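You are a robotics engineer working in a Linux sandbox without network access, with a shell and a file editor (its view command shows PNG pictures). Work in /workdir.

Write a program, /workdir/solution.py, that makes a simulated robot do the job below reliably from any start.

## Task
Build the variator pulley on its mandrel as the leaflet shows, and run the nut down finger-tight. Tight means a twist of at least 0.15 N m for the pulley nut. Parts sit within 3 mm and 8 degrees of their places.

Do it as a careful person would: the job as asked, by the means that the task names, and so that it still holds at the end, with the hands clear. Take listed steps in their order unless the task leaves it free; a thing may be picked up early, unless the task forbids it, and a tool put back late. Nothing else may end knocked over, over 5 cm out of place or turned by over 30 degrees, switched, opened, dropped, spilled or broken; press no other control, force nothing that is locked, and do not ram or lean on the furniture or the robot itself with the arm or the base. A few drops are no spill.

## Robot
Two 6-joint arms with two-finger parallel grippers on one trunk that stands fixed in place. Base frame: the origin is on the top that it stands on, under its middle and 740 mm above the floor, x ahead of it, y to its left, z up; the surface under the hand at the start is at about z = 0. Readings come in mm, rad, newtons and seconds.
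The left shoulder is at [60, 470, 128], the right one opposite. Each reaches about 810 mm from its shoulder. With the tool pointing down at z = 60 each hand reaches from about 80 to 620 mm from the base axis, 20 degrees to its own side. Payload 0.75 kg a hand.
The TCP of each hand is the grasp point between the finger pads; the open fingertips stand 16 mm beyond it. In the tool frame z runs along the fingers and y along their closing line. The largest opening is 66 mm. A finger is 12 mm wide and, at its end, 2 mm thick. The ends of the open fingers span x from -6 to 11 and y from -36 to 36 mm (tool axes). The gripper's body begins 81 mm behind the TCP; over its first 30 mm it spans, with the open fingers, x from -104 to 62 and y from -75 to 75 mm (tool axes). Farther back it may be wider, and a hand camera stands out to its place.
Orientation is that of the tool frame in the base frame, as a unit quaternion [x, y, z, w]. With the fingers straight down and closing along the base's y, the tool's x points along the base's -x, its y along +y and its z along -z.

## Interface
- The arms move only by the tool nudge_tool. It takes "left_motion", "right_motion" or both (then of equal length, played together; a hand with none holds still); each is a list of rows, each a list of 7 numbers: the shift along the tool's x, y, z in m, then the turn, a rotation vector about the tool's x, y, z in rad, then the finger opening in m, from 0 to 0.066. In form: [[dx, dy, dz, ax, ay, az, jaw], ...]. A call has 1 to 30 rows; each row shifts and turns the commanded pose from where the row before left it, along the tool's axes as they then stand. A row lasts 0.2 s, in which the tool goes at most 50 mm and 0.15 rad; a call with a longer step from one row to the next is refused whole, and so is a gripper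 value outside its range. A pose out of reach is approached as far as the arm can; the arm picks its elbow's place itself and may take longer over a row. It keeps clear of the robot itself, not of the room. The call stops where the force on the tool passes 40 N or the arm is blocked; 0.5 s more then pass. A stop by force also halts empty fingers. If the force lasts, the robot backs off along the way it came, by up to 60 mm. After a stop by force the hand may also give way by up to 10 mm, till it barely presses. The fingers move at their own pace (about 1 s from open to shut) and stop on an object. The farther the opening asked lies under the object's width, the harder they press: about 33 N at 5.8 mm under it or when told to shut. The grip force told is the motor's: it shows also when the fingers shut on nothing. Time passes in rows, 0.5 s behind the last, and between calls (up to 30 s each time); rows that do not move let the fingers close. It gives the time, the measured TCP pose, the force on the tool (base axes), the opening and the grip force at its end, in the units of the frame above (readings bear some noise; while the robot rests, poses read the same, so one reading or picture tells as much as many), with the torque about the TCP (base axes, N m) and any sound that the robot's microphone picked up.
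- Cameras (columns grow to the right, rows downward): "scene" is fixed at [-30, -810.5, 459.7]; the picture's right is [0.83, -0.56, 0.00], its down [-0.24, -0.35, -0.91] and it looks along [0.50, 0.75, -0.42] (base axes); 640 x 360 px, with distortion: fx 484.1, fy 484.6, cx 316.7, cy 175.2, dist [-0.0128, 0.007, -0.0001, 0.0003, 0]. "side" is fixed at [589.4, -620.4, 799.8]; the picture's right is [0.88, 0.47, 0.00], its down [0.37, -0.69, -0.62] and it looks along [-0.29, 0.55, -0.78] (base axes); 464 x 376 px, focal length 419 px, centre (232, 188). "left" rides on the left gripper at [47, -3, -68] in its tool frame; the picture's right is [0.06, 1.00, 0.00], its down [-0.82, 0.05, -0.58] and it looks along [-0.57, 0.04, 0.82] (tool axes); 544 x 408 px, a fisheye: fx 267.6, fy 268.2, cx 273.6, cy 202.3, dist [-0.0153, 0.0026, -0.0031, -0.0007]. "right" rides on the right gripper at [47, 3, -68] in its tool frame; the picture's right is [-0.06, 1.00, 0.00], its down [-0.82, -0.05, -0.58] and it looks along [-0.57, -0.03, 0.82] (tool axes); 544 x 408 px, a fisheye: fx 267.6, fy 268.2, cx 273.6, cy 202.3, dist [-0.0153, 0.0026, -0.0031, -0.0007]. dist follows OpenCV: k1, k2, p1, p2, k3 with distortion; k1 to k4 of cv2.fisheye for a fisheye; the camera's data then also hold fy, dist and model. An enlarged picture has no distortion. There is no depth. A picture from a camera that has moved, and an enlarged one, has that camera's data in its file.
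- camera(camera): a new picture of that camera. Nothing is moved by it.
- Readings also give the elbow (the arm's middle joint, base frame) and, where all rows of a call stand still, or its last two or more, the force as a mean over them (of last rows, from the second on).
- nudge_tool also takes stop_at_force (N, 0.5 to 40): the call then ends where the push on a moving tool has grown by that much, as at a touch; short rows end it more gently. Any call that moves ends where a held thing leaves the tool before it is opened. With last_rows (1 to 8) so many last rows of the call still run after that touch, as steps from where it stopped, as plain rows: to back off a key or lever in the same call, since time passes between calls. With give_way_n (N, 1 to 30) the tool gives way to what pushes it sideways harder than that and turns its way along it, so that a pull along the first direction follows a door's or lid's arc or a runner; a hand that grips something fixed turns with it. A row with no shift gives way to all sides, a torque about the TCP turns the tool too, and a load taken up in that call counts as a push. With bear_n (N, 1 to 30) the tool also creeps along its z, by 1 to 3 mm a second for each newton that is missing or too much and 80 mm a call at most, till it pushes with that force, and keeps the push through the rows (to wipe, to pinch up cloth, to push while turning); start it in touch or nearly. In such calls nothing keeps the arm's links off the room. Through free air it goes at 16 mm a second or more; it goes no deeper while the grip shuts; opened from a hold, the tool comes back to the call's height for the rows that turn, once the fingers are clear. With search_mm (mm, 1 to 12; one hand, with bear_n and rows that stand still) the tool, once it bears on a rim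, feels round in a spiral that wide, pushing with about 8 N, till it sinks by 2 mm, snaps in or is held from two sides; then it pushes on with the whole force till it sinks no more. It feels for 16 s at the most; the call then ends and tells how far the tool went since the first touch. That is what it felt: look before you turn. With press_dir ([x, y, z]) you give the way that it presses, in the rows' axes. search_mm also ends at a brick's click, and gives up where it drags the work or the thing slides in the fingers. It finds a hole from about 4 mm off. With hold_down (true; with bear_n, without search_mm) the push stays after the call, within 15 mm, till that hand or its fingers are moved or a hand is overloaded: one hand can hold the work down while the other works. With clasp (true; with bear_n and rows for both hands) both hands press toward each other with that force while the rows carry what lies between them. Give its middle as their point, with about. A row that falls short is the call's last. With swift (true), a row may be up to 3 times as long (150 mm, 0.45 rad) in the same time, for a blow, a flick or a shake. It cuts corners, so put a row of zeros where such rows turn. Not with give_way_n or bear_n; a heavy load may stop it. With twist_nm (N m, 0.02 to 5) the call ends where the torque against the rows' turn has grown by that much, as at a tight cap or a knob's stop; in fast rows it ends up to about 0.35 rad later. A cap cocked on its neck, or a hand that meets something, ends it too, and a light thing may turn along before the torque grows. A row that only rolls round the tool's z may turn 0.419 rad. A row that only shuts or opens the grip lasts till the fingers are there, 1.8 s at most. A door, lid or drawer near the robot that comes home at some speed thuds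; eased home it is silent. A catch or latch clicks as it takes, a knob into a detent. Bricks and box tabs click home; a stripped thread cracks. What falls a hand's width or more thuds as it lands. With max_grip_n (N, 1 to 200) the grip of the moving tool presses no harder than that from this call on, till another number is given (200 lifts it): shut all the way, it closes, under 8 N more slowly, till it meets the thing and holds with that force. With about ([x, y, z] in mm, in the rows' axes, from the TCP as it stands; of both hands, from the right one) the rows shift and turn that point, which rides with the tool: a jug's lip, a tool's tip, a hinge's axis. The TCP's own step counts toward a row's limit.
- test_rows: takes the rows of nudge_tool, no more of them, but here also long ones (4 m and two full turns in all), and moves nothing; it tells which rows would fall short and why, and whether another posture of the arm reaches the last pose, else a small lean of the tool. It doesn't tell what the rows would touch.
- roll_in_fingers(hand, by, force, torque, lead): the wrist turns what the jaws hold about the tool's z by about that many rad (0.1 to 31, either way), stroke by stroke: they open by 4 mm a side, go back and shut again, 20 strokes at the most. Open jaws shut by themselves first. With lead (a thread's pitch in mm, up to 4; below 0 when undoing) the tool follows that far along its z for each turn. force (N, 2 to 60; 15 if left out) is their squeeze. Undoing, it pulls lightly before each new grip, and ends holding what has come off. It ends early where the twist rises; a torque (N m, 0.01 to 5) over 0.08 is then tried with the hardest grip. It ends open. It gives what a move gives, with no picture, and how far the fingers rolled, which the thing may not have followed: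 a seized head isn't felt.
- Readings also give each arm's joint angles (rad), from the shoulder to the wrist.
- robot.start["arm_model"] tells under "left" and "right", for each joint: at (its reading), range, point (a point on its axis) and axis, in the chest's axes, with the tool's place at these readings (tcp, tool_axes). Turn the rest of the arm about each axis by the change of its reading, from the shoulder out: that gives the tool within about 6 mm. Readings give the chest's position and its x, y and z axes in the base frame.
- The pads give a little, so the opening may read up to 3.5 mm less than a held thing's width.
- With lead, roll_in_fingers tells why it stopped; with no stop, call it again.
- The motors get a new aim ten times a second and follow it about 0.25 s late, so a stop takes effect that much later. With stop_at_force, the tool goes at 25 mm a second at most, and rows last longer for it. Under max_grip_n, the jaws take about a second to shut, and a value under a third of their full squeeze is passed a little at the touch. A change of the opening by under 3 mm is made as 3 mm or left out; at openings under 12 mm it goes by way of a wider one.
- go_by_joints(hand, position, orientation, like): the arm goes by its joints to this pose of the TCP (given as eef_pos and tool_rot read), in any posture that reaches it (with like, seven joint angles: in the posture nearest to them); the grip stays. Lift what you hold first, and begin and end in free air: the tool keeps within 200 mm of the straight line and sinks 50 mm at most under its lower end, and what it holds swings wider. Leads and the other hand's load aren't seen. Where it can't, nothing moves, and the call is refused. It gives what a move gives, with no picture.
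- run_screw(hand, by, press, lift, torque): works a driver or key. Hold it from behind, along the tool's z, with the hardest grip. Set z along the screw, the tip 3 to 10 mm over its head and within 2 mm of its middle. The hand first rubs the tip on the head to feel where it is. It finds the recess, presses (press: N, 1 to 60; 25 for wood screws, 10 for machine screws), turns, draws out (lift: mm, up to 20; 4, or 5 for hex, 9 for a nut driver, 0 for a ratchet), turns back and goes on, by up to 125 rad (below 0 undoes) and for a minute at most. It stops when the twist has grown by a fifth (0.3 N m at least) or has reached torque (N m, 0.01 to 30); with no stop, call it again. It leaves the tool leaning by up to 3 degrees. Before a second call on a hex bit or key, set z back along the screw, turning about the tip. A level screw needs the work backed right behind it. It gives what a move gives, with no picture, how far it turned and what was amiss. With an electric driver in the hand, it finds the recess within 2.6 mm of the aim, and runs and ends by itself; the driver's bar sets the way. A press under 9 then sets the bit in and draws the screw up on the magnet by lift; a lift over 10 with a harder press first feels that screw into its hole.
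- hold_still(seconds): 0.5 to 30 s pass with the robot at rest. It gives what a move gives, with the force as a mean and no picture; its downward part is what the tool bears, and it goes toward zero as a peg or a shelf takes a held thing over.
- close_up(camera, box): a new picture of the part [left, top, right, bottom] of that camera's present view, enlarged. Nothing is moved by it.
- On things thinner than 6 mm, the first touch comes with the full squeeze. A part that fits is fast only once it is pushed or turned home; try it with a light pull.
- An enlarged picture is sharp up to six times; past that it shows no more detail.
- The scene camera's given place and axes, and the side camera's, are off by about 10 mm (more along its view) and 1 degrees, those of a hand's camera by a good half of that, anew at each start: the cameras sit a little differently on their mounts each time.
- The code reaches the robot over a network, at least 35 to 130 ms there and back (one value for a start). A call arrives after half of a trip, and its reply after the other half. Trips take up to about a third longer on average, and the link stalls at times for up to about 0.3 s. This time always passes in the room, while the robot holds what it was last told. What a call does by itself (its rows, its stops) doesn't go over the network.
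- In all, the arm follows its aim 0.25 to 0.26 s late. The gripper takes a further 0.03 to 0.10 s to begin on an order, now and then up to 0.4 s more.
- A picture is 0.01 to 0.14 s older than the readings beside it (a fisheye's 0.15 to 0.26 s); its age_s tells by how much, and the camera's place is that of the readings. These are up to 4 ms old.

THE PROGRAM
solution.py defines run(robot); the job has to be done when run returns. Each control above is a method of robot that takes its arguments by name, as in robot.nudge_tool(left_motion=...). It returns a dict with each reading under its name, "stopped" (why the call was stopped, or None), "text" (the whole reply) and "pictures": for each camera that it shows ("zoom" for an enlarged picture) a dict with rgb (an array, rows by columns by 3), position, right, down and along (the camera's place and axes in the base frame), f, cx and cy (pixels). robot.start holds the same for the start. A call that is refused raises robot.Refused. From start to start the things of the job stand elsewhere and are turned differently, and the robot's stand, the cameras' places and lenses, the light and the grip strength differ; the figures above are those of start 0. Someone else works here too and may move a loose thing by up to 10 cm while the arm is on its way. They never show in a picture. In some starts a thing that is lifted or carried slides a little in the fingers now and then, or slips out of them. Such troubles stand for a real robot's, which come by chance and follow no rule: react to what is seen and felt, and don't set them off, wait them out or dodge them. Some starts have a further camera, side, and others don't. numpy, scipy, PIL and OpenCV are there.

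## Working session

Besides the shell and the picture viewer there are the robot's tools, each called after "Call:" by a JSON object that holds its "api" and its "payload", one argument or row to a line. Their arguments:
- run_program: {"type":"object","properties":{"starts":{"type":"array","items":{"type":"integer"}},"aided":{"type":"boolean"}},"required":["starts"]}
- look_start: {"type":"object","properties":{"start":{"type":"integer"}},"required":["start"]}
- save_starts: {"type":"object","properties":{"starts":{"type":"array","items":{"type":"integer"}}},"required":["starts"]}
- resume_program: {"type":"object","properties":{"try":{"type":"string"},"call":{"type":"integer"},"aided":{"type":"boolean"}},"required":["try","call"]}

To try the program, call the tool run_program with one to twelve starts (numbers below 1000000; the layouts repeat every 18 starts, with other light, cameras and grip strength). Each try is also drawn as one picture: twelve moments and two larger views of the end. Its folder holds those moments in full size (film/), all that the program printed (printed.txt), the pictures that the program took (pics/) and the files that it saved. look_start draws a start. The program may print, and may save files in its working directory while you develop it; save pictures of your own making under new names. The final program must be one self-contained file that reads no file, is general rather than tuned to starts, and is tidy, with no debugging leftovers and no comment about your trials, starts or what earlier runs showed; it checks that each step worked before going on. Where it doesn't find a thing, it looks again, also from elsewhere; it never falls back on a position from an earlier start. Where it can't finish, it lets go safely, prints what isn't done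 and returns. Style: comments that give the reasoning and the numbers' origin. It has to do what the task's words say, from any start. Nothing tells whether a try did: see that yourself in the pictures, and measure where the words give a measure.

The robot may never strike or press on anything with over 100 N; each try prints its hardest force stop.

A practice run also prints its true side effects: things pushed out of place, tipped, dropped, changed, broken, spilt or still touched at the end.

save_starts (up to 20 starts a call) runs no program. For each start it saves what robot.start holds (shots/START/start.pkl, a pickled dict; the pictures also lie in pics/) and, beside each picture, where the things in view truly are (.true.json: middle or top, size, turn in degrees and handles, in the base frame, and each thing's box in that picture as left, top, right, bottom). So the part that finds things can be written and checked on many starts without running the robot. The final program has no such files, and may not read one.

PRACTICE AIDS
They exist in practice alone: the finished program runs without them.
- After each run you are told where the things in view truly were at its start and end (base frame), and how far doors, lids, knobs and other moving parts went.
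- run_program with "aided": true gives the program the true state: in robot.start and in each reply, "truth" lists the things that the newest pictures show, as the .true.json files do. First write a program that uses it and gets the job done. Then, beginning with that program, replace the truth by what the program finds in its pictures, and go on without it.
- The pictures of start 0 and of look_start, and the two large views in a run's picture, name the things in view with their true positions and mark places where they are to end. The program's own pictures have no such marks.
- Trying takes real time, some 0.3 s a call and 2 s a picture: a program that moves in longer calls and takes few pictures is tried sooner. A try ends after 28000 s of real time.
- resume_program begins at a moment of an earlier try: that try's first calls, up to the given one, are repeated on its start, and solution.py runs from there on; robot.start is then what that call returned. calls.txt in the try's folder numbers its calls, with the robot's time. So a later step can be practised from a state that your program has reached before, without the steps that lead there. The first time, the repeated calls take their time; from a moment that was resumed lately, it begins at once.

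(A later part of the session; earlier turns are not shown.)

```bash
cd /workdir; ls; wc -l src/*; cat mk.sh; cat x1.py; cat x6.py
```

```text
a1.py
a2.py
arm.pkl
c1.py
c5.py
dev.py
e.py
e1.py
e2.py
e3.py
e4.py
ed.py
g1.py
l1.py
m2.py
m3.py
m4.py
m5.py
m6.py
mk.sh
mock.py
mont.py
old
out.txt
p1.py
p2.py
p3.py
p4.py
pics
room.pkl
runs
s1.py
s2.py
s3.py
s4.py
s5.py
shots
show.sh
solution.py
src
start0
states
t.py
t1.py
t2.py
t3.py
t4.py
t5.py
t6.py
t7.py
t8.py
t9.py
tr.py
v
v1.py
v2.py
v3.py
v4.py
v5.py
x1.py
x2.py
x3.py
x4.py
x5.py
x6.py
x8.py
y1.py
z1.py
z2.py
   216 src/a_geom.py
   232 src/b_view.py
   272 src/c_parts.py
    89 src/d_kin.py
    93 src/e_arm.py
   126 src/f_room.py
   264 src/g_hand.py
    63 src/h_calibrate.py
   125 src/i_chart.py
   192 src/j_lookout.py
   142 src/k_stack.py
   164 src/l_plan.py
    98 src/m_nut.py
   324 src/n_job.py
  2400 total
#!/bin/bash
cd /workdir; cat src/[a-y]_*.py "$@" > solution.py


import pickle,time,sys
np.set_printoptions(precision=3,suppress=True,linewidth=200)
OUT=open('out.txt','w'); KEPT=[0]
def say(*a): print(*a,file=OUT,flush=True)
def keep(name,view,items):
    im=cv2.resize(view.rgb,None,fx=1.5,fy=1.5,interpolation=cv2.INTER_CUBIC); raw=im.copy()
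    for k,(shape,T) in enumerate(items):
        hid=np.concatenate([NOTHING]+[apply(t,s.triangles) for s,t in items if s is not shape])
        for u in (view.pixels(view.edge_samples(shape,T,hid)[0])+.5)*1.5-.5: cv2.circle(im,(int(round(u[0])),int(round(u[1]))),1,[(0,255,255),(255,0,255)][k%2],-1)
    KEPT[0]+=1; cv2.imwrite('k%03d_%s.jpg'%(KEPT[0],name),im[...,::-1]); print('    [k%03d]'%KEPT[0],file=OUT)
DUMPED=[0]
def dump(name,view,stack,part):
    DUMPED[0]+=1
    pickle.dump(dict(jpg=cv2.imencode('.png',view.rgb)[1],lens=view.lens.__dict__,camera=view.camera,table=view.table,blockers=view.blockers,frame=stack.frame,
        members=[(p.kind.name,p.in_frame,p is part) for p in sorted(stack.room.built(),key=lambda p:SEATS.index(p.seat))]),open('d%03d_%s.pkl'%(DUMPED[0],name),'wb'))
ARMLOG=[]
def dump_hold(view,hand,kind,tips,expected):
    DUMPED[0]+=1
    pickle.dump(dict(jpg=cv2.imencode('.png',view.rgb)[1],lens=view.lens.__dict__,camera=view.camera,table=view.table,blockers=view.blockers,kind=kind.name,tips=tips,expected=expected,tool=hand.tool,grip=hand.grip,part=id(hand.load)),open('d%03d_hold.pkl'%DUMPED[0],'wb'))

def run(robot):
    job=Job(robot); cached_survey(job,robot); job.stack=Stack(job.room); room=job.room
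    say('survey',[(p.middle) for p in room.parts if p.kind is GUIDE],job.hands[1].chain.offsets/DEG)
    others=[p for p in room.loose(GUIDE) if p.middle[0]>50]
    for n in range(14):
        try:
            mine=[p for p in room.loose(GUIDE) if p not in others]
            if not mine:
                near,job.last_seen=job.last_seen,None
                if near is None: break
                job.lookout.search_round(GUIDE,near); continue
            plan=job.plan(mine[0]); pick=min([plan.first_grip(True)]+[plan.first_grip(True,k) for k in SKEWS],key=lambda p:p.cost)
            say('GUIDE',mine[0].middle,mine[0].pose[2,:3],pick.cost)
            if pick.cost<np.inf:
                h=job.take(pick); job.set_down(h,job.plan(h.load).destination(h,True)[0]); break
            job.draw_in(plan)
        except Setback as e: say('SETBACK',e); job.recover()
    job.withdraw()
_rub=Hand.rub
def rub(self,tool,shifts,**k):
    def shot():
        with contextlib.suppress(Exception): self.robot.close_up(camera='side',box=[150,280,290,376])
    shot(); self.robot.camera(camera=self.side)
    _rub(self,tool,shifts,**k); shot()
Hand.rub=rub

import os
def cached_survey(job,robot):
    p=robot.start['pictures']['right']; f='/workdir/states/%s.pkl'%'_'.join('%.0f'%v for v in [*p['position'],p['f']*10,p['cx']*10,*robot.start['pictures']['scene']['position']])
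    room=job.room; K={k.name:k for k in KINDS+[MANDREL,LEAFLET]}
    if os.path.exists(f):
        d=pickle.load(open(f,'rb'))
        for h,(m,t,o) in zip(job.hands,d['hands']): h.park(); h.mount,h.table,h.chain.offsets=m,t,o
        room.ground=d['ground']; room.mandrel,room.leaflet,*room.parts=[Part(K[n],P) for n,P in d['things']]
    else:
        job.lookout.survey()
        d=dict(hands=[(h.mount,h.table,h.chain.offsets) for h in job.hands],ground=room.ground,things=[(p.kind.name,p.pose) for p in room.things()])
        pickle.dump(d,open(os.path.basename(f),'wb'))
```

```bash
cd /workdir; cat src/l_plan.py; cat /tmp/v7.py
```

```text
# --------------------------------------------------------------------------
# Choosing hand and grip. Where no grip does for both picking up and building
# in, the part is set down on the way, to change hands or to be turned.
# --------------------------------------------------------------------------

SNUG = 4            # mm by which the fingers open wider than the part where room is short
SLACK = 2           # mm that the fingers may come to rest higher than planned
HOVER = 25          # mm above a part, or above its place, at which the hand stops to look
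CROWDED = 105       # mm from the mandrel, within which the sliding face may stand in the fingers' way
STOP_COST = 4.0     # setting a part down is worth as much as leaning the hand by 60 degrees once
SEAT_WEIGHT = 3     # building in is finer work than picking up

# Where no grip has room, the fingers come askew, round their own line or leaning sideways, and open
# wider; and the gripper's body may come closer to things by some leeway.
Skew = collections.namedtuple('Skew', 'turn wider leeway cost')
SQUARE = Skew(np.eye(4), 0, 0, 0)
SKEWS = [Skew(turned(X * lean * DEG, TIP[:3, 3]) @ turned(TIP[:3, 2] * yaw * DEG, TIP[:3, 3]),
              round(abs(lean) / 5 + min(abs(yaw), 25) / 5), 4, 2 + abs(lean) / 5 + abs(yaw) / 15)
         for lean in (0, -15, 15) for yaw in (0, -15, 15, -30, 30)]

RAKE = 60           # mm by which a part is drawn in
EASY_PLACE = np.array([260, 250, 0])     # in the middle of the left hand's reach
BODY_SPARE = 4      # the corners of the gripper's boxes lie at least that far out in the air
FINGER_EDGE = finger_ring(0, 0, 0)[1]   # the lower edge of the shut fingers' ends, when the camera is below them
RAKE_TURNS = np.array([spin(Z, way * DEG) @ spin(Y, -lean * DEG) @ DOWN for way in range(0, 360, 2) for lean in range(30, 75)])

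# The cost of the whole way, the part's pose to go by, and the number of the grip.
Pick = collections.namedtuple('Pick', 'cost plan hand placement grip skew')


class Plan:
    def __init__(self, hands, room, part, seat, entry):
        self.hands, self.room, self.part, self.kind, self.seat, self.entry = hands, room, part, part.kind, seat, entry
        self.heights = room.heights(part)

    def efforts(self, hand, places, grips, widths, rise=0, leeway=0):
        """Cost of holding the part at each place, in each of its like poses, with each grip."""
        tools = places[:, None, None] @ self.kind.symmetries[:, None] @ grips
        cost = np.full(tools.shape[:3], np.inf)
        sane = (tools[..., 2, 2] < -0.45) & (abs(tools[..., 2, 1]) < 0.3)    # from above, closing about level
        cost[sane] = np.maximum(hand.chain.strain(tools[sane]), hand.chain.strain(raised(tools[sane], rise + 6)))
        # Higher up the hand may lean where the arm is too short, but no joint may come to its end.
        hover = hand.chain.inverse(raised(tools[sane], max(rise + 20, HOVER + self.kind.radius)))
        cost[sane] += np.where(hand.chain.allows(hover) | np.isnan(hover[:, ELBOW]), 0, np.inf)
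        for width in set(widths):
            free = np.isfinite(cost) & (widths == width)
            if free.any():
                tight = self.heights.hand_overlap(tools[free], width + SNUG, TIGHT, leeway)
                roomy = self.heights.hand_overlap(tools[free], width + self.kind.spare, ROOMY)
                cost[free] += np.where(tight <= SLACK, 0.3 * tight.clip(0) + 0.06 * roomy.clip(0, 10), np.inf)
        for failed in hand.failures:
            cost += 3.0 * ((np.linalg.norm(tools[..., :3, 3] - failed[:3, 3], axis=-1) < 20)
                           & (np.sum(tools[..., :3, :3] * failed[:3, :3], axis=(-1, -2)) > 1 + 2 * math.cos(25 * DEG)))
        return cost

    def for_all_grips(self, places, rise=0, skew=SQUARE):
        grips, widths = self.kind.grips @ skew.turn, self.kind.widths + skew.wider
        return np.array([self.efforts(hand, places, grips, widths, rise, skew.leeway) for hand in self.hands])

    def direct(self):
        """Cost of building the part in, by hand and grip."""
        cost = SEAT_WEIGHT * self.for_all_grips(self.seat[None], self.entry).min(axis=(1, 2))
        cost[:, self.kind.final:] = np.inf
        return cost

    def room_at(self, points):
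        """How much bare table the part would have round it at some points."""
        clear = cv2.distanceTransform(np.uint8(self.heights.maps[0] < 1), cv2.DIST_L2, 5)
        return clear[cells_of(points)] - self.kind.radius

    def free_spots(self):
        """Places on the bare table, the best first; closest together where both hands reach."""
        grid = np.array(list(itertools.product(range(130, 480, 10), range(-340, 341, 10), [0])))
        room = self.room_at(grid)
        room[np.linalg.norm(grid - self.room.mandrel.pose[:3, 3], axis=1) < CROWDED] = 0
        reach = np.max([np.linalg.norm(grid - hand.chain.shoulder, axis=1) for hand in self.hands], axis=0)
        spots = []
        for i in np.argsort(reach - 2 * np.minimum(room, 40)):
            if room[i] > 8 and all(norm(grid[i] - spot) > 45 + 0.4 * abs(spot[1]) for spot in spots):
                spots.append(grid[i])
        return spots

    def stops(self):
        """Poses on the table, what it costs from each of them on, and what it costs on from each hand and grip."""
        kind = self.kind
        places = np.concatenate([np.zeros((0, 4, 4))] + [kind.resting(up, spot, 30 * DEG) for spot in self.free_spots()
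                                                         for up in kind.rests[:kind.steady]])
        there, onward = self.for_all_grips(places).min(axis=2), self.direct
        for _ in range(4):
            values = STOP_COST + (there + onward[:, None]).min(axis=(0, 2))
            onward = np.minimum(onward, (there + values[:, None]).min(axis=1, initial=np.inf))
        return places, values, onward

    def first_grip(self, indirect, skew=SQUARE):
        """The cheapest way to begin, straight to the seat or by way of the table."""
        cost = self.for_all_grips(self.part.pose[None], skew=skew)[:, 0] + (self.stops[2] if indirect else self.direct)[:, None]
        cost += np.array([0.3 * hand.parked for hand in self.hands])[:, None, None]
        hand, same, grip = np.unravel_index(cost.argmin(), cost.shape)
        return Pick(cost.min() + skew.cost, self, self.hands[hand], self.part.pose @ self.kind.symmetries[same], grip, skew)

    def rake(self):
        """The surest way to draw the part to where it can be gripped: hand, tool pose on its top, and shift."""
        shifts = np.array([polar(RAKE, a * DEG) for a in range(0, 360, 10)])
        room = self.room_at(self.part.middle + np.linspace(0, 1, 10)[:, None, None] * shifts)
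        free = np.all(room > min(room[0, 0] - 4, 10), axis=0)       # it may topple on the way
        gain = free * (shifts @ (EASY_PLACE * (1, np.sign(self.part.middle[1]), 1) - self.part.middle))
        shift, corners = shifts[gain.argmax()], apply(self.part.pose, self.kind.corners)
        top = corners[corners[:, 2] > corners[:, 2].max() - 1.5]
        rim, middle = cv2.convexHull(np.float32(top[:, :2])), top.mean(axis=0)
        points = middle + [polar(r, a * DEG) for r in (0.1, 2, 4, 5.5, 7) for a in range(0, 360, 20)]
        insets = np.array([cv2.pointPolygonTest(rim, point[:2], True) for point in points])
        options = []
        for hand, (point, inset) in itertools.product(self.hands, zip(points, insets)):
            if gain.max() > 0 and inset > min(insets.max() - 0.5, 1):
                tools = pose(point, RAKE_TURNS) @ pose(-FINGER_EDGE)
                tools = tools[hand.chain.allows(hand.chain.inverse(tools), 0)]
                for stage in (np.eye(4), pose(shift)):
                    tools = tools[(self.heights.overlap(stage @ tools, finger_points(0), ROOMY) <= ROOMY)
                                  & (self.heights.overlap(stage @ tools, BODY, TIGHT) <= BODY_SPARE)]
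                options += [(min(hand.leeway(tool), inset) - 0.3 * tool[2, 2], hand, tool) for tool in tools[::len(tools) // 40 + 1]]
        if not options:
            raise Setback('no grip on it is within reach')
        say('  margin', max(o[0] for o in options), len(options))  # DBG
        return *max(options, key=lambda option: option[0])[1:], shift

    def as_held(self, hand, places, rise=0):
        """Cost of taking the part, as it is really held, to each place in each of its like poses."""
        return self.efforts(hand, places, inv(hand.hold)[None], self.kind.widths[[hand.grip]], rise)[..., 0]

    def best_stop(self, hand, values):
        """The cost and the pose of the best place to set the held part down, given the cost on from each."""
        places = self.stops[0]
        cost = self.as_held(hand, places) + np.reshape(values, (-1, 1))
        if cost.min(initial=np.inf) == np.inf:
            return np.inf, None
        stop, same = np.unravel_index(cost.argmin(), cost.shape)
        return cost.min(), places[stop] @ self.kind.symmetries[same]

    def any_stop(self, hand):
        """Somewhere to put the held part; if it can't be stood on a face, then as it hangs."""
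        cost, place = self.best_stop(hand, 0)
        if cost < np.inf:
            return place
        place = hand.tool @ hand.hold
        corners = apply(place, self.kind.corners)
        places = pose(self.free_spots() - np.r_[corners[:, :2].mean(axis=0), corners[:, 2].min()]) @ place
        return places[np.argmin(self.as_held(hand, places)[:, 0].clip(0, 99) + 0.3 * np.arange(len(places)))]

    def destination(self, hand, regrip):
        """Where to take the held part, and whether that is its seat."""
        cost = SEAT_WEIGHT * self.as_held(hand, self.seat[None], self.entry)[0]
        if regrip or hand.grip >= self.kind.final:
            cost += np.inf
        if cost.min() > STOP_COST:
            by_stop, place = self.best_stop(hand, self.stops[1])
            if by_stop < cost.min():
                return place, False
        if cost.min() == np.inf:
            return self.any_stop(hand), False
        return self.seat @ self.kind.symmetries[cost.argmin()], True
import sys; sys.path.insert(0,'/workdir')
from p1 import *
say=print
import dev; dev.say=print
hands,room=world(7); stack=Stack(room)
for h in hands: h.leeway=Hand.leeway.__get__(h)
K={k.name:k for k in KINDS+[MANDREL,LEAFLET]}
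for f in glob.glob('states/*.pkl'):
    d=pickle.load(open(f,'rb')); hands[1].chain.offsets=d['hands'][1][2]; room.ground=d['ground']; room.mandrel,room.leaflet,*room.parts=[Part(K[n],P) for n,P in d['things']]
    g=[p for p in room.parts if p.middle[0]<0][0]; seat=stack.empty_seats(GUIDE)[0]
    for P in (g.pose,GUIDE.resting(X,g.middle*(1,1,0)+polar(10,-.5),1)[2],GUIDE.resting(GUIDE.rests[3],g.middle*(1,1,0)+polar(10,-.5),1)[1],upright((200,-300,0))):
        g.pose=P; t=time.time()
        plan=Plan(hands,room,g,stack.frame@seat.pose,seat.entry)
        h,T,s=plan.rake()
        print(g.middle,'%.1fs'%(time.time()-t),h.side,apply(T,FINGER_EDGE)-g.middle,round(heading(T[:,2])/DEG),round(angle_between(T[:3,2],-Z)/DEG),round(heading(s)/DEG),h.leeway(T))
```

```bash
cd /workdir; cat src/d_kin.py src/e_arm.py src/f_room.py src/g_hand.py
```

```text
# --------------------------------------------------------------------------
# The arm's geometry: a two-link arm on a turntable, with a ball wrist.
# --------------------------------------------------------------------------

BASE, SHOULDER, ELBOW, FOREARM, WRIST, ROLL = range(6)
MOVING = [0, 1, 3, 4, 5, 6]               # the readings list seven joints; the third is fixed
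LEAST_BEND = 0.36   # rad; a straighter elbow's friction reads as a force near the robot's 40 N stop
BASE_LIMIT = 1.338  # rad; turned farther, the robot finds that the arm would meet its body
POLE_ZONE = 56.5    # mm from the base axis; it lets no finger come nearer
ELBOW_LIMIT = 595   # in y; a wall runs along the table's left end, an arm's width beyond that
LIMIT_MARGIN = np.array([0.012, 0.1, 0.1, 0.2, 0.1, 0.2])


class Chain:
    """Kinematics of one arm. Angles count the same way for both; the left one's readings are mirrored."""

    def __init__(self, start, side):
        model = start['arm_model'][side]
        points = np.array(model['point'])[MOVING]
        mirror = np.sign(model['axis'][0][2])
        self.signs = np.array([mirror, 1, 1, mirror, 1, mirror])
        self.limits = np.array(model['range'])[MOVING]
        self.limits[BASE] = -BASE_LIMIT, BASE_LIMIT
        self.limits[WRIST, 0] = 0       # a straight wrist can't follow sideways steps
        self.offsets = np.zeros(6)      # true joint angles less their readings
        self.shoulder = points[SHOULDER] + start['chest position']
        base, shoulder = (np.array(model['at'])[MOVING] * self.signs)[:2]
        self.upper = (spin(Z, base) @ spin(Y, shoulder)).T @ (points[ELBOW] - points[SHOULDER]) * (1, 0, 1)
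        self.straight = math.atan2(self.upper[0], self.upper[2])    # the elbow's angle when it is straight
        self.lower = norm(points[WRIST] - points[ELBOW])
        self.hand = norm(model['tcp'] - points[WRIST])

    def links(self, q):
        """The tool's pose, and a point on each joint's axis and that axis."""
        table = spin(Z, q[BASE])
        elbow = self.shoulder + table @ spin(Y, q[SHOULDER]) @ self.upper
        forearm = table @ spin(Y, q[SHOULDER] + q[ELBOW]) @ spin(Z, q[FOREARM])
        wrist = elbow + self.lower * forearm[:, 2]
        tool = forearm @ spin(Y, q[WRIST]) @ spin(Z, q[ROLL])
        return (pose(wrist + self.hand * tool[:, 2], tool),
                np.array([self.shoulder, self.shoulder, elbow, wrist, wrist, wrist]),
                np.array([Z, table[:, 1], table[:, 1], forearm[:, 2], forearm[:, 1], tool[:, 2]]))

    def forward(self, q):
        return self.links(q)[0]

    def jacobian(self, q):
        tool, points, axes = self.links(q)
        return tool, np.vstack([np.cross(axes, tool[:3, 3] - points).T, axes.T])

    def inverse(self, tools):
        """Joint angles with the elbow up, for a pose or a stack of them; nan where out of reach."""
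        x, y, z = np.moveaxis(tools[..., :3, 3] - self.hand * tools[..., :3, 2] - self.shoulder, -1, 0)
        upper = norm(self.upper)
        cosine = (x * x + y * y + z * z - upper ** 2 - self.lower ** 2) / (2 * upper * self.lower)
        base, bend = np.arctan2(y, x), np.arccos(np.where(abs(cosine) <= 1, cosine, np.nan))
        shoulder = (np.arctan2(np.hypot(x, y), z) - self.straight
                    - np.arctan2(self.lower * np.sin(bend), upper + self.lower * np.cos(bend)))
        elbow = bend + self.straight
        m = spin(Y, -shoulder - elbow) @ spin(Z, -base) @ tools[..., :3, :3]
        return np.stack([base, shoulder, elbow, np.arctan2(m[..., 1, 2], m[..., 0, 2]),
                         np.arccos(np.clip(m[..., 2, 2], -1, 1)), np.arctan2(m[..., 2, 1], -m[..., 2, 0])], axis=-1)

    def reaching(self, tool):
        """Joint angles that put the TCP there, leaning the tool outward if the arm is too short otherwise."""
        upper = norm(self.upper)
        longest = math.sqrt(upper ** 2 + self.lower ** 2 + 2 * upper * self.lower * math.cos(LEAST_BEND))
        out = tool[:3, 3] - self.shoulder
        cosine = (out @ out + self.hand ** 2 - longest ** 2) / (2 * norm(out) * self.hand)
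        lean = angle_between(tool[:3, 2], out) - math.acos(np.clip(cosine, -1, 1))
        if lean > 0:
            tool = turned(unit(np.cross(tool[:3, 2], out)) * lean, tool[:3, 3]) @ tool
        return self.inverse(tool)

    def allows(self, q, margins=1):
        read, room = q - self.offsets, margins * LIMIT_MARGIN
        elbow = self.shoulder[1] + self.upper[2] * np.sin(q[..., SHOULDER]) * np.sin(q[..., BASE])
        return (np.all((read > self.limits[:, 0] + room) & (read < self.limits[:, 1] - room), axis=-1)
                & (elbow < ELBOW_LIMIT - 10 * margins))

    def strain(self, tools):
        """How awkward poses are: 0 for an easy one with the fingers straight down, inf if out of reach."""
        q = self.inverse(tools)
        bend = q[..., ELBOW] - self.straight
        lean = np.arccos(np.clip(-tools[..., 2, 2], -1, 1))
        strain = (lean / (30 * DEG)) ** 2 + (np.maximum(0.9 - bend, 0) / 0.3) ** 2 + (q[..., ROLL] / 3) ** 4
        return np.where(self.allows(q, 2.2) & (bend > LEAST_BEND + 0.08), strain, np.inf)


# --------------------------------------------------------------------------
# Driving an arm whose joints stick. A joint comes to rest at the edge of a
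# friction band behind its aim, so the aim is put that far ahead of it.
# --------------------------------------------------------------------------

BAND_MIDDLE = np.array([0, -20.5, -7, 0, -2, 0]) / 1000     # rad, as the joints show it in slow ramps
BAND_HALF = np.array([2.8, 14.5, 7, 1.5, 3, 2.5]) / 1000
BAND_REACH = 500    # mm out to the wrist at which the shoulder has that band; it grows with the weight's lever
STANDS_STILL = np.array([0.4, 0.4, 1, 1.5, 0.8, 2]) / 1000  # smaller steps are not worth asking for
ROW_SHIFT, ROW_TURN = 45.0, 0.147                          # just inside the limits of one row
FULL_OPENING = 66.0


class Arm:
    def __init__(self, robot, side):
        self.robot, self.side, self.chain = robot, side, Chain(robot.start, side)
        self.trim = np.zeros(6)         # what the friction model has been missing lately
        self.edge = np.array([1.0, -1, 1, 1, 1, 1])
        self.take(robot.start)
        self.opening = FULL_OPENING
        self.resynchronise()

    def read(self, name):
        return self.reply[f'{self.side}_{name}']

    def take(self, reply):
        self.reply = reply
        self.stated = pose(self.read('eef_pos'), Rotation.from_quat(self.read('tool_rot')).as_matrix())
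        # The angles read to about 0.4 mrad and the position to 0.1 mm; together they are finer.
        angles = np.array(self.read('joint angles'))[MOVING] * self.chain.signs
        tool, jacobian = self.chain.jacobian(angles)
        lever = jacobian[:3] / 0.1
        self.angles = angles + np.linalg.solve(lever.T @ lever + np.eye(6) / 0.0004 ** 2,
                                               lever.T @ (self.stated[:3, 3] - tool[:3, 3]) / 0.1)

    @property
    def q(self):
        return self.angles + self.chain.offsets

    @property
    def tool(self):
        return self.chain.forward(self.q)

    def resynchronise(self):
        """Rows are steps from a commanded pose that is never told, so command a known one."""
        self.command, self.aim = self.stated, self.angles
        with contextlib.suppress(self.robot.Refused):
            self.take(self.robot.go_by_joints(hand=self.side, position=self.read('eef_pos'),
                                              orientation=self.read('tool_rot'), like=self.read('joint angles')))

    def send(self, aims, **options):
        """Command these joint angles one after another. Tells whether the arm was left to do so."""
        rows = []
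        for aim in aims:
            step = difference(self.chain.forward(aim), self.command)
            count = max(1, math.ceil(norm(step[:3]) / ROW_SHIFT), math.ceil(norm(step[3:]) / ROW_TURN))
            for between in np.linspace(self.aim, aim, count + 1)[1:]:
                command = self.chain.forward(between)
                row, self.command = inv(self.command) @ command, command
                rows.append(np.r_[row[:3, 3] / 1000, rotvec(row), self.opening / 1000].tolist())
            self.aim = aim
        for first in range(0, len(rows), 30):
            self.take(self.robot.nudge_tool(**{f'{self.side}_motion': rows[first:first + 30]}, **options))
            if self.reply['stopped']:
                self.command, self.aim = self.stated, self.angles
                return False
            if any('out of reach' in key for key in self.reply):
                say('  REACH', self.aim, [(key, value) for key, value in self.reply.items() if 'out of reach' in key])  # DBG
                self.resynchronise()
                return False
        return True

    def follow(self, path, rest=0, learn=True, start=None, **options):
        """Take the true joint angles along a path, then stand still for so many rows."""
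        aims, aim, anchor = [], self.aim, self.q if start is None else start
        asked = np.zeros(6, bool)
        for q in path:
            moves = np.abs(q - anchor) > STANDS_STILL
            self.edge = np.where(moves, np.sign(q - anchor), self.edge)
            anchor, asked = np.where(moves, q, anchor), asked | moves
            lead = BAND_MIDDLE + self.edge * BAND_HALF
            lead[SHOULDER] *= norm((self.chain.links(q)[1][WRIST] - self.chain.shoulder)[:2]) / BAND_REACH
            aim = np.where(moves, q - self.chain.offsets + lead + self.trim, aim)
            aim[BASE] = np.clip(aim[BASE], *self.chain.limits[BASE])
            aims.append(aim)
        before, aim_before = self.angles, self.aim  # DBG
        done = self.send(aims + [aim] * rest, **options)
        ARMLOG.append((self.side, before, aim_before, np.array(aims), np.array(path) - self.chain.offsets, self.angles, done, learn, rest, self.read('contact_force'), getattr(self, 'load', None) and self.load.kind.name, self.edge, self.trim))  # DBG
        if done and learn:
            self.trim = np.clip(self.trim + 0.6 * asked * (anchor - self.q), -0.03, 0.03)
        return done


# --------------------------------------------------------------------------
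# What stands where, and where a hand fits between it.
# --------------------------------------------------------------------------

CORNER, EXTENT = np.array([-250, -700]), (1100, 1400)    # the mapped piece of table, one cell a mm
TIGHT, ROOMY, PASSING = 1, 4, 14    # mm round the fingers: least, liked, and on the move
BODY_MARGIN = 10                    # more beside the gripper's body, whose shape is known less well; half of it below


class Setback(Exception):
    """A step didn't work, but another look or another way may."""


class Part:
    def __init__(self, kind, placement):
        self.kind, self.pose = kind, placement
        self.seat = self.in_frame = None        # once it is built in: where, and its pose in the stack's frame

    @property
    def middle(self):
        return apply(self.pose, self.kind.middle)

    @property
    def triangles(self):
        return apply(self.pose, self.kind.shape.triangles)


def triangles_of(parts):
    return np.concatenate([NOTHING] + [part.triangles for part in parts])


def cells_of(points):
    cells = np.clip(np.int32(points[..., :2] - CORNER + 0.5), 0, np.subtract(EXTENT, 1))
    return cells[..., 0], cells[..., 1]


def box_points(low, high, step):
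    """Points over the surface of a box."""
    axes = [np.linspace(a, b, math.ceil((b - a) / step) + 1) for a, b in zip(low, high)]
    points = np.array(list(itertools.product(*axes)))
    return points[np.any((points == low) | (points == high), axis=1)]


# The gripper's rail, its motor housing, the camera and the wrist, in the tool's frame.
BODY = np.vstack([box_points((-35, -75, -130), (35, 75, -81), 25), box_points((-108, -30, -150), (-55, 30, -88), 25),
                  box_points((35, -18, -110), (62, 18, -62), 25), box_points((-50, -50, -250), (50, 50, -130), 34)])


@functools.cache
def finger_points(opening):
    points = []
    for side, back in itertools.product((-1, 1), (0, 3, 6, 10, 15, 21, 28, 38, 50, 65, 80)):
        ring = finger_ring(opening, side, back)
        points.append(Shape().outline(ring, 2.5 + back / 5).points)
        points.append(ring)
    return np.vstack(points)


def stand_triangles(chains):
    """The robot's own feet: a pole that leans back, and a plate with a turret under each arm."""
    shape = Shape().lathe([(46, 0), (46, 42), (0, 42)]).lathe([(28, 42), (28, 600), (0, 600)])
    shape.box((-250, -24, 0), (0, 24, 600))
    for chain in chains:
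        foot = Shape().lathe([(122, 0), (122, 20), (0, 20)]).lathe([(72, 20), (72, 170), (0, 170)])
        shape.add(foot.box((-230, -60, 0), (0, 60, 70)), pose(chain.shoulder * (1, 1, 0)))
    return shape.triangles


class Heights:
    """How high things reach over each spot. What is clear at one height is clear above it too."""

    def __init__(self, ground, triangles):
        painted = np.zeros(EXTENT, np.float32)
        tops = triangles[..., 2].max(axis=1)
        corners = np.int32(np.round((triangles[..., :2] - CORNER)[..., ::-1] * 16))
        for i in np.argsort(tops):
            cv2.fillConvexPoly(painted, corners[i], float(tops[i]), shift=4)
        self.maps = {0: np.maximum(painted, ground)}

    def under(self, points, margin=0):
        if margin not in self.maps:
            corner = round(0.55 * margin - 0.1)       # a square and a diamond make an octagon
            square = cv2.dilate(self.maps[0], np.ones((2 * (margin - corner) + 1,) * 2))
            self.maps[margin] = cv2.dilate(square, cv2.getStructuringElement(cv2.MORPH_CROSS, (3, 3)), iterations=corner)
        return self.maps[margin][cells_of(points)]

    def overlap(self, tools, points, margin):
        """For each of a stack of poses, how much it has to rise for points that ride on it to keep their distance."""
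        placed = np.float32(points) @ np.float32(tools[:, :3, :3]).swapaxes(1, 2) + np.float32(tools[:, None, :3, 3])
        return np.max(self.under(placed, margin) + margin - 1 - placed[..., 2], axis=1)

    def hand_overlap(self, tools, opening, margin, leeway=0):
        return np.maximum(self.overlap(tools, finger_points(round(opening)), margin),
                          self.overlap(tools, BODY, max(margin, ROOMY) + BODY_MARGIN) - BODY_MARGIN / 2 - leeway)


class Room:
    def __init__(self, chains):
        self.stand = stand_triangles(chains)
        self.ground = np.zeros(EXTENT, np.float32)     # the trays, the mandrel's base and the walls
        self.mandrel = self.leaflet = None
        self.parts = []

    def add_tray(self, placement):
        """The bar's ends stand out under a washer that lies on it. They count as higher, so that they aren't gripped."""
        shape = Shape().add(TRAY.shape, np.eye(4))
        for side in (-1, 1):
            shape.box((side * 13, BAR_Y - 5, 0), (side * 21, BAR_Y + 5, 26))
        self.ground = Heights(self.ground, apply(placement, shape.triangles)).maps[0]

    def things(self, without=None):
        return [thing for thing in [self.mandrel, self.leaflet] + self.parts if thing and thing is not without]

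    def heights(self, without=None):
        return Heights(self.ground, np.concatenate([self.stand, triangles_of(self.things(without))]))

    def ground_at(self, point):
        return float(self.ground[cells_of(point)])

    def built(self, kind=None):
        return [part for part in self.parts if part.seat and kind in (None, part.kind)]

    def loose(self, kind):
        return [part for part in self.parts if not part.seat and part.kind is kind]


# --------------------------------------------------------------------------
# A hand: an arm with its fingers and its camera.
# --------------------------------------------------------------------------

DOWN = np.diag([-1.0, 1, -1])      # fingers straight down, the camera on the robot's side
SIGHT = unit((-0.22, 0, 1))        # in the tool: the middle of what the camera sees past the fingers
TOUCH = 8       # N; on the way down, the joints' friction reads as up to 5.5
LOOK_TURNS = np.array([spin(Z, way) @ spin(Y, lean * DEG) @ spin(Z, roll - way) @ DOWN
                       for lean, ways in ((0, 1), (15, 8), (30, 12), (45, 12))
                       for way in np.arange(ways) * 2 * math.pi / ways for roll in np.arange(12) * 30 * DEG])


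def fit_held(view, kind, tips, expected):
    """One picture can take a near edge for a far one, so a part counts as moved only if that fits clearly better."""
    firm = fit_edges([Sight(view, kind.shape)], expected, [0.6, 0.6, 0.6, 1.5, 1.5, 1.5], tips, reaches=(12, 8, 5, 3, 2))
    rolls = (0, -8, 8, -16, 16, -24, 24) if kind in (FACE, PLATE) else (0,)
    guesses = [turned(tips[:3, 1] * a * DEG, tips[:3, 3]) @ expected @ turned(Z * roll * DEG)
               for a in (0, -8, 8, -16, 16, -26, 26) for roll in rolls]
    moved = best_fits(view, kind, guesses, [6, 1.5, 6, 3, 6, 5], 7, frame=tips)[0]
    say('   firm %.2f %.0f  moved %.2f %.0f' % (*firm[1:], *moved[1:]))  # DBG
    return moved if moved.support > 1.1 * firm.support + 4 else firm


class Hand(Arm):
    def __init__(self, robot, side):
        start = robot.start
        tool = pose(start[f'{side}_eef_pos'], Rotation.from_quat(start[f'{side}_tool_rot']).as_matrix())
        self.mount = inv(tool) @ stated_pose(start['pictures'][side])
        self.lens = Lens(start['pictures'][side])
        self.table = np.zeros(3)        # its tints in this camera; the charts tell them
        self.load = self.hold = self.grip = None       # the part in the fingers, its pose in the tool, the grip's number
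        self.failures = []      # tool poses at which something went wrong
        self.room = self.other = None
        self.parked = False
        super().__init__(robot, side)

    @property
    def camera(self):
        return self.tool @ self.mount

    def look(self, point=None, radius=None):
        """A picture of all that the camera sees, or an enlarged one of a ball round a point."""
        if point is None:
            picture = self.robot.camera(camera=self.side)['pictures'][self.side]
        else:
            ball = apply(inv(self.camera), point) + radius * np.vstack([np.eye(3), -np.eye(3)])
            pixels = self.lens.pixels(ball)
            low, high = pixels.min(axis=0), pixels.max(axis=0)
            # Boxes under a sixth of the picture show no more, and wide ones come out too stretched.
            half = np.clip(np.max(high - low) / 2, 46, 150)
            middle = np.clip((low + high) / 2, half, self.lens.size - half)
            box = np.int32(np.round(np.r_[middle - half, middle + half])).tolist()
            picture = self.robot.close_up(camera=self.side, box=box)['pictures']['zoom']
        view = View(picture, self.camera, self.table)
        view.blockers = apply(self.tool, fingers_shape(self.read('grip_width')).triangles)
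        return view

    def set_fingers(self, opening):
        self.opening = opening
        self.send([self.aim] * 3)
        return self.read('grip_width')

    def find_fingers(self):
        """Learn how the camera sits on its mount from how the fingers look in it."""
        sights = []
        for opening in (20, 44):
            shape = fingers_shape(self.set_fingers(opening))
            view = self.look(apply(self.tool, (0, 0, 5)), 40)
            view.camera, view.blockers = self.mount, NOTHING
            sights.append(Sight(view, shape))
        self.opening = FULL_OPENING
        depth = unit(TIP[:3, 3] - view.eye)
        slid = sorted((view.slide(shape, pose(depth * d), 14) for d in range(-12, 13, 2)), key=lambda s: -s[0])
        fit = max((fit_edges(sights, start, [8, 8, 8, 1, 1, 1], expected=np.eye(4), reaches=(12, 8, 5, 3, 2))
                   for _, start in slid[:4]), key=lambda fit: fit.match)
        if fit.match > 0.5:
            self.mount = inv(fit.pose) @ self.mount
        return fit.match

    def leeway(self, tool):
        """By how many mm the shut fingers could be off a pose, before the robot keeps the arm off its own body."""
        read = self.chain.inverse(tool) - self.chain.offsets
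        from_pole = np.linalg.norm(apply(self.chain.forward(read), finger_points(0))[:, :2], axis=1).min() - POLE_ZONE
        return min(from_pole, (BASE_LIMIT - abs(read[BASE])) * norm((tool[:3, 3] - self.chain.shoulder)[:2]))

    def upward(self, q, height):
        """The path straight up from some angles till the TCP is that high, or as far as the joints allow."""
        tool = self.chain.forward(q)
        rise = max(height - tool[2, 3], 0)
        path = (self.chain.reaching(raised(tool, h)) for h in np.linspace(0, rise, math.ceil(rise / 20) + 1)[1:])
        return [q, *itertools.takewhile(self.chain.allows, path)]

    def across(self, start, end):
        """The path by joints between two sets of angles, in steps that fit a row."""
        shift = norm(self.chain.forward(end)[:3, 3] - self.chain.forward(start)[:3, 3])
        return list(np.linspace(start, end, math.ceil(max(shift / 30, np.abs(end - start).max() / 0.11, 1)) + 1))

    def passes(self, path, heights, margin):
        """Whether hand and load keep that far aside of everything, or well above it."""
        tools = raised(np.array([self.chain.forward(q) for q in path]), margin - PASSING)
        if self.load and heights.overlap(tools, apply(self.hold, self.load.kind.corners), margin).max() > 0:
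            return False
        return heights.hand_overlap(tools, max(self.opening, self.read('grip_width')), margin).max() <= 0

    def way(self, start, goal, heights):
        """Three legs from some angles to others: up, across as low as is clear, and down. None if there are none."""
        # A hand may have come to rest just inside a wall's margin, so at last its own place goes unchecked.
        for margin, height, first in [*itertools.product((PASSING, ROOMY), range(0, 340, 15), [0]),
                                      *itertools.product([ROOMY], (200, 260, 320), [1])]:
            up, down = self.upward(start, height), self.upward(goal, height)[::-1]
            middle = self.across(up[-1], down[0])
            if self.chain.allows(np.array(middle[1:]), 0.3).all() and self.passes(middle[first:], heights, margin):
                return [up[1:], middle[1:], down[1:]]
        return None

    @property
    def parking(self):
        """In front of the arm's own shoulder, out of the other hand's way."""
        return pose(self.chain.shoulder * (1, 1, 0) + (240, 0, 270), DOWN)

    def park(self):
        self.route(self.parking)
        self.parked = True

    def travel(self, tool):
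        if not self.other.parked:
            self.other.park()
        self.parked = False
        self.route(tool)

    def route(self, tool):
        goal, heights = self.chain.reaching(tool), self.room.heights(self.load)
        legs = self.way(self.q, goal, heights)
        if not legs:
            by = self.chain.reaching(self.parking)
            there, onward = self.way(self.q, by, heights), self.way(by, goal, heights)
            if not (there and onward):
                raise Setback('there is no clear way')
            legs = there + onward
        legs = [leg for leg in legs if leg]
        for leg in legs:
            self.drive(leg, rest=2 * (leg is legs[-1]), learn=leg is legs[-1])
            if norm(self.tool[:3, 3] - self.chain.forward(leg[-1])[:3, 3]) > 15:
                raise Setback(f'the {self.side} hand fell short')

    def drive(self, path, **options):
        if not self.follow(path, **options):
            raise Setback(f"the {self.side} hand was stopped: {self.reply['stopped'] or 'out of reach'}")

    def move(self, tool):
        """Go straight to a pose close by."""
        start, step = self.tool, difference(tool, self.tool)
        count = math.ceil(max(norm(step[:3]) / 12, norm(step[3:]) / 0.06, 1))
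        self.drive([self.chain.reaching(displaced(start, step * (i + 1) / count)) for i in range(count)], rest=1)

    def height_over(self, tool):
        return self.tool[2, 3] - tool[2, 3]

    def creep(self, tool, tolerance):
        """Come down to just above a pose in ever shorter steps, each of which mends the last one's error."""
        for attempt in range(3):
            if attempt:
                self.move(raised(tool, 10))
            for _ in range(8):
                height, aside = self.height_over(tool), norm((self.tool - tool)[:2, 3])
                say('   creep %.1f %.2f' % (height, aside))  # DBG
                if height < 1.2 or (height < 4 and aside < tolerance):
                    break
                self.move(raised(tool, max(0.5 * height - 1, 0)))
                if self.read('contact_force')[2] > TOUCH + 2:
                    raise Setback('something is in the way')
            if aside < 1.6 * tolerance:
                return

    def sink(self, tool, beyond):
        """Go down to a pose, and a little beyond, without feedback, so that what is met can guide the hand.

        The arm gives by 1 mm for 1.5 N. A step that falls short under a greater force than its
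        friction has met something. Tells how high over the pose it ends.
        """
        aim = height = self.height_over(tool)
        last = None
        while height > 1 - beyond and height - aim < 12:
            step = np.clip(aim + beyond, 1.5, 5)
            aim -= step
            q = self.chain.reaching(raised(tool, aim))
            self.drive([q], learn=False, start=last)
            last, before, height = q, height, self.height_over(tool)
            say('   sink %.1f' % aim, (self.tool - tool)[:3, 3], self.read('contact_force'))  # DBG
            if before - height < 0.6 * step and self.read('contact_force')[2] > TOUCH - 2 * (aim < 0.1 - beyond):
                break
        return height

    def rub(self, tool, shifts, push=3):
        """Move sideways, by these shifts from a pose, and aim so many mm into what the hand has met."""
        middle = raised(tool, self.height_over(tool) - push)
        self.drive([self.chain.reaching(pose(shift) @ middle) for shift in shifts], learn=False)
        say('   wiggle', (self.tool - tool)[:3, 3], self.read('contact_force'))  # DBG

    def close_on(self, tool, width, wider=0):
        """Come down round something that wide, and shut the fingers on it."""
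        opening = self.opening
        self.creep(raised(tool, 4), 0.9)
        if self.sink(tool, 0) > 2.6:        # half of what the fingers get hold of on a hub
            raise Setback('the fingers met something')
        self.set_fingers(0)
        say('  grip', self.read('grip_width'), self.read('finger_force'), (self.tool - tool)[:3, 3])  # DBG
        if not -5 < self.read('grip_width') - width < 1.5 + wider:      # the pads give by up to 3.5 mm
            self.set_fingers(opening)
            raise Setback('the fingers missed it')

    @contextlib.contextmanager
    def gripping(self, tool, width):
        """Hold something that stays on the mandrel, and let go of it whatever happens."""
        opening = self.opening
        self.close_on(tool, width)
        try:
            yield
        finally:
            stopped = self.reply['stopped']
            self.set_fingers(opening)
            if stopped:
                self.resynchronise()

    def rise(self, height):
        """Lift the open hand. Where a finger still touched a part, the robot takes that for a loss and stops once."""
        above = raised(self.tool, height)
        try:
            self.move(above)
        except Setback:
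            self.resynchronise()
            self.move(above)

    def inspect_load(self):
        """See how the part lies in the fingers: as it was taken, or slid along them, tipped or rolled between them."""
        kind, tips, expected = self.load.kind, self.tool @ pose(TIP[:3, 3]), self.tool @ self.hold
        view = self.look(apply(expected, kind.middle), kind.radius + 8)
        dump_hold(view, self, kind, tips, expected)  # DBG
        fit = fit_held(view, kind, tips, expected)
        hold = inv(self.tool) @ kind.equivalent(fit.pose, expected)
        say('  hold', round(fit.match, 2), round(fit.support), difference(hold, self.hold) / [1, 1, 1, DEG, DEG, DEG], self.read('grip_width'))  # DBG
        keep('hold', view, [(kind.shape, fit.pose)])  # DBG
        if fit.match > 0.5:
            self.hold = hold
        return fit.match > 0.5

    def would_see(self, tool, points):
        """The share of some points that the camera would see from a pose, past the fingers and their load."""
        camera = tool @ self.mount
        hiding = np.concatenate([fingers_shape(self.read('grip_width')).triangles, apply(self.hold, self.load.kind.shape.triangles)])
        rays = points - camera[:3, 3]
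        free = first_hit(camera[:3, 3], unit(rays), apply(tool, hiding)) > np.linalg.norm(rays, axis=1)
        return np.mean(free & self.lens.shows(self.lens.pixels(apply(inv(camera), points)), 12))

    def viewpoints(self, point, distance, without=None):
        """Poses from which the camera sees a point from so far, and how awkward each is."""
        sights = LOOK_TURNS @ SIGHT
        tools = pose(point - distance * sights - LOOK_TURNS @ self.mount[:3, 3], LOOK_TURNS)
        heights = self.room.heights(without)
        line = self.mount[:3, 3] + np.arange(0, distance - 45, 6)[:, None] * SIGHT
        free = np.maximum(heights.hand_overlap(tools, FULL_OPENING, 2 * PASSING), heights.overlap(tools, line, ROOMY)) <= 0
        return tools, np.where(free, self.chain.strain(tools), np.inf), sights
```

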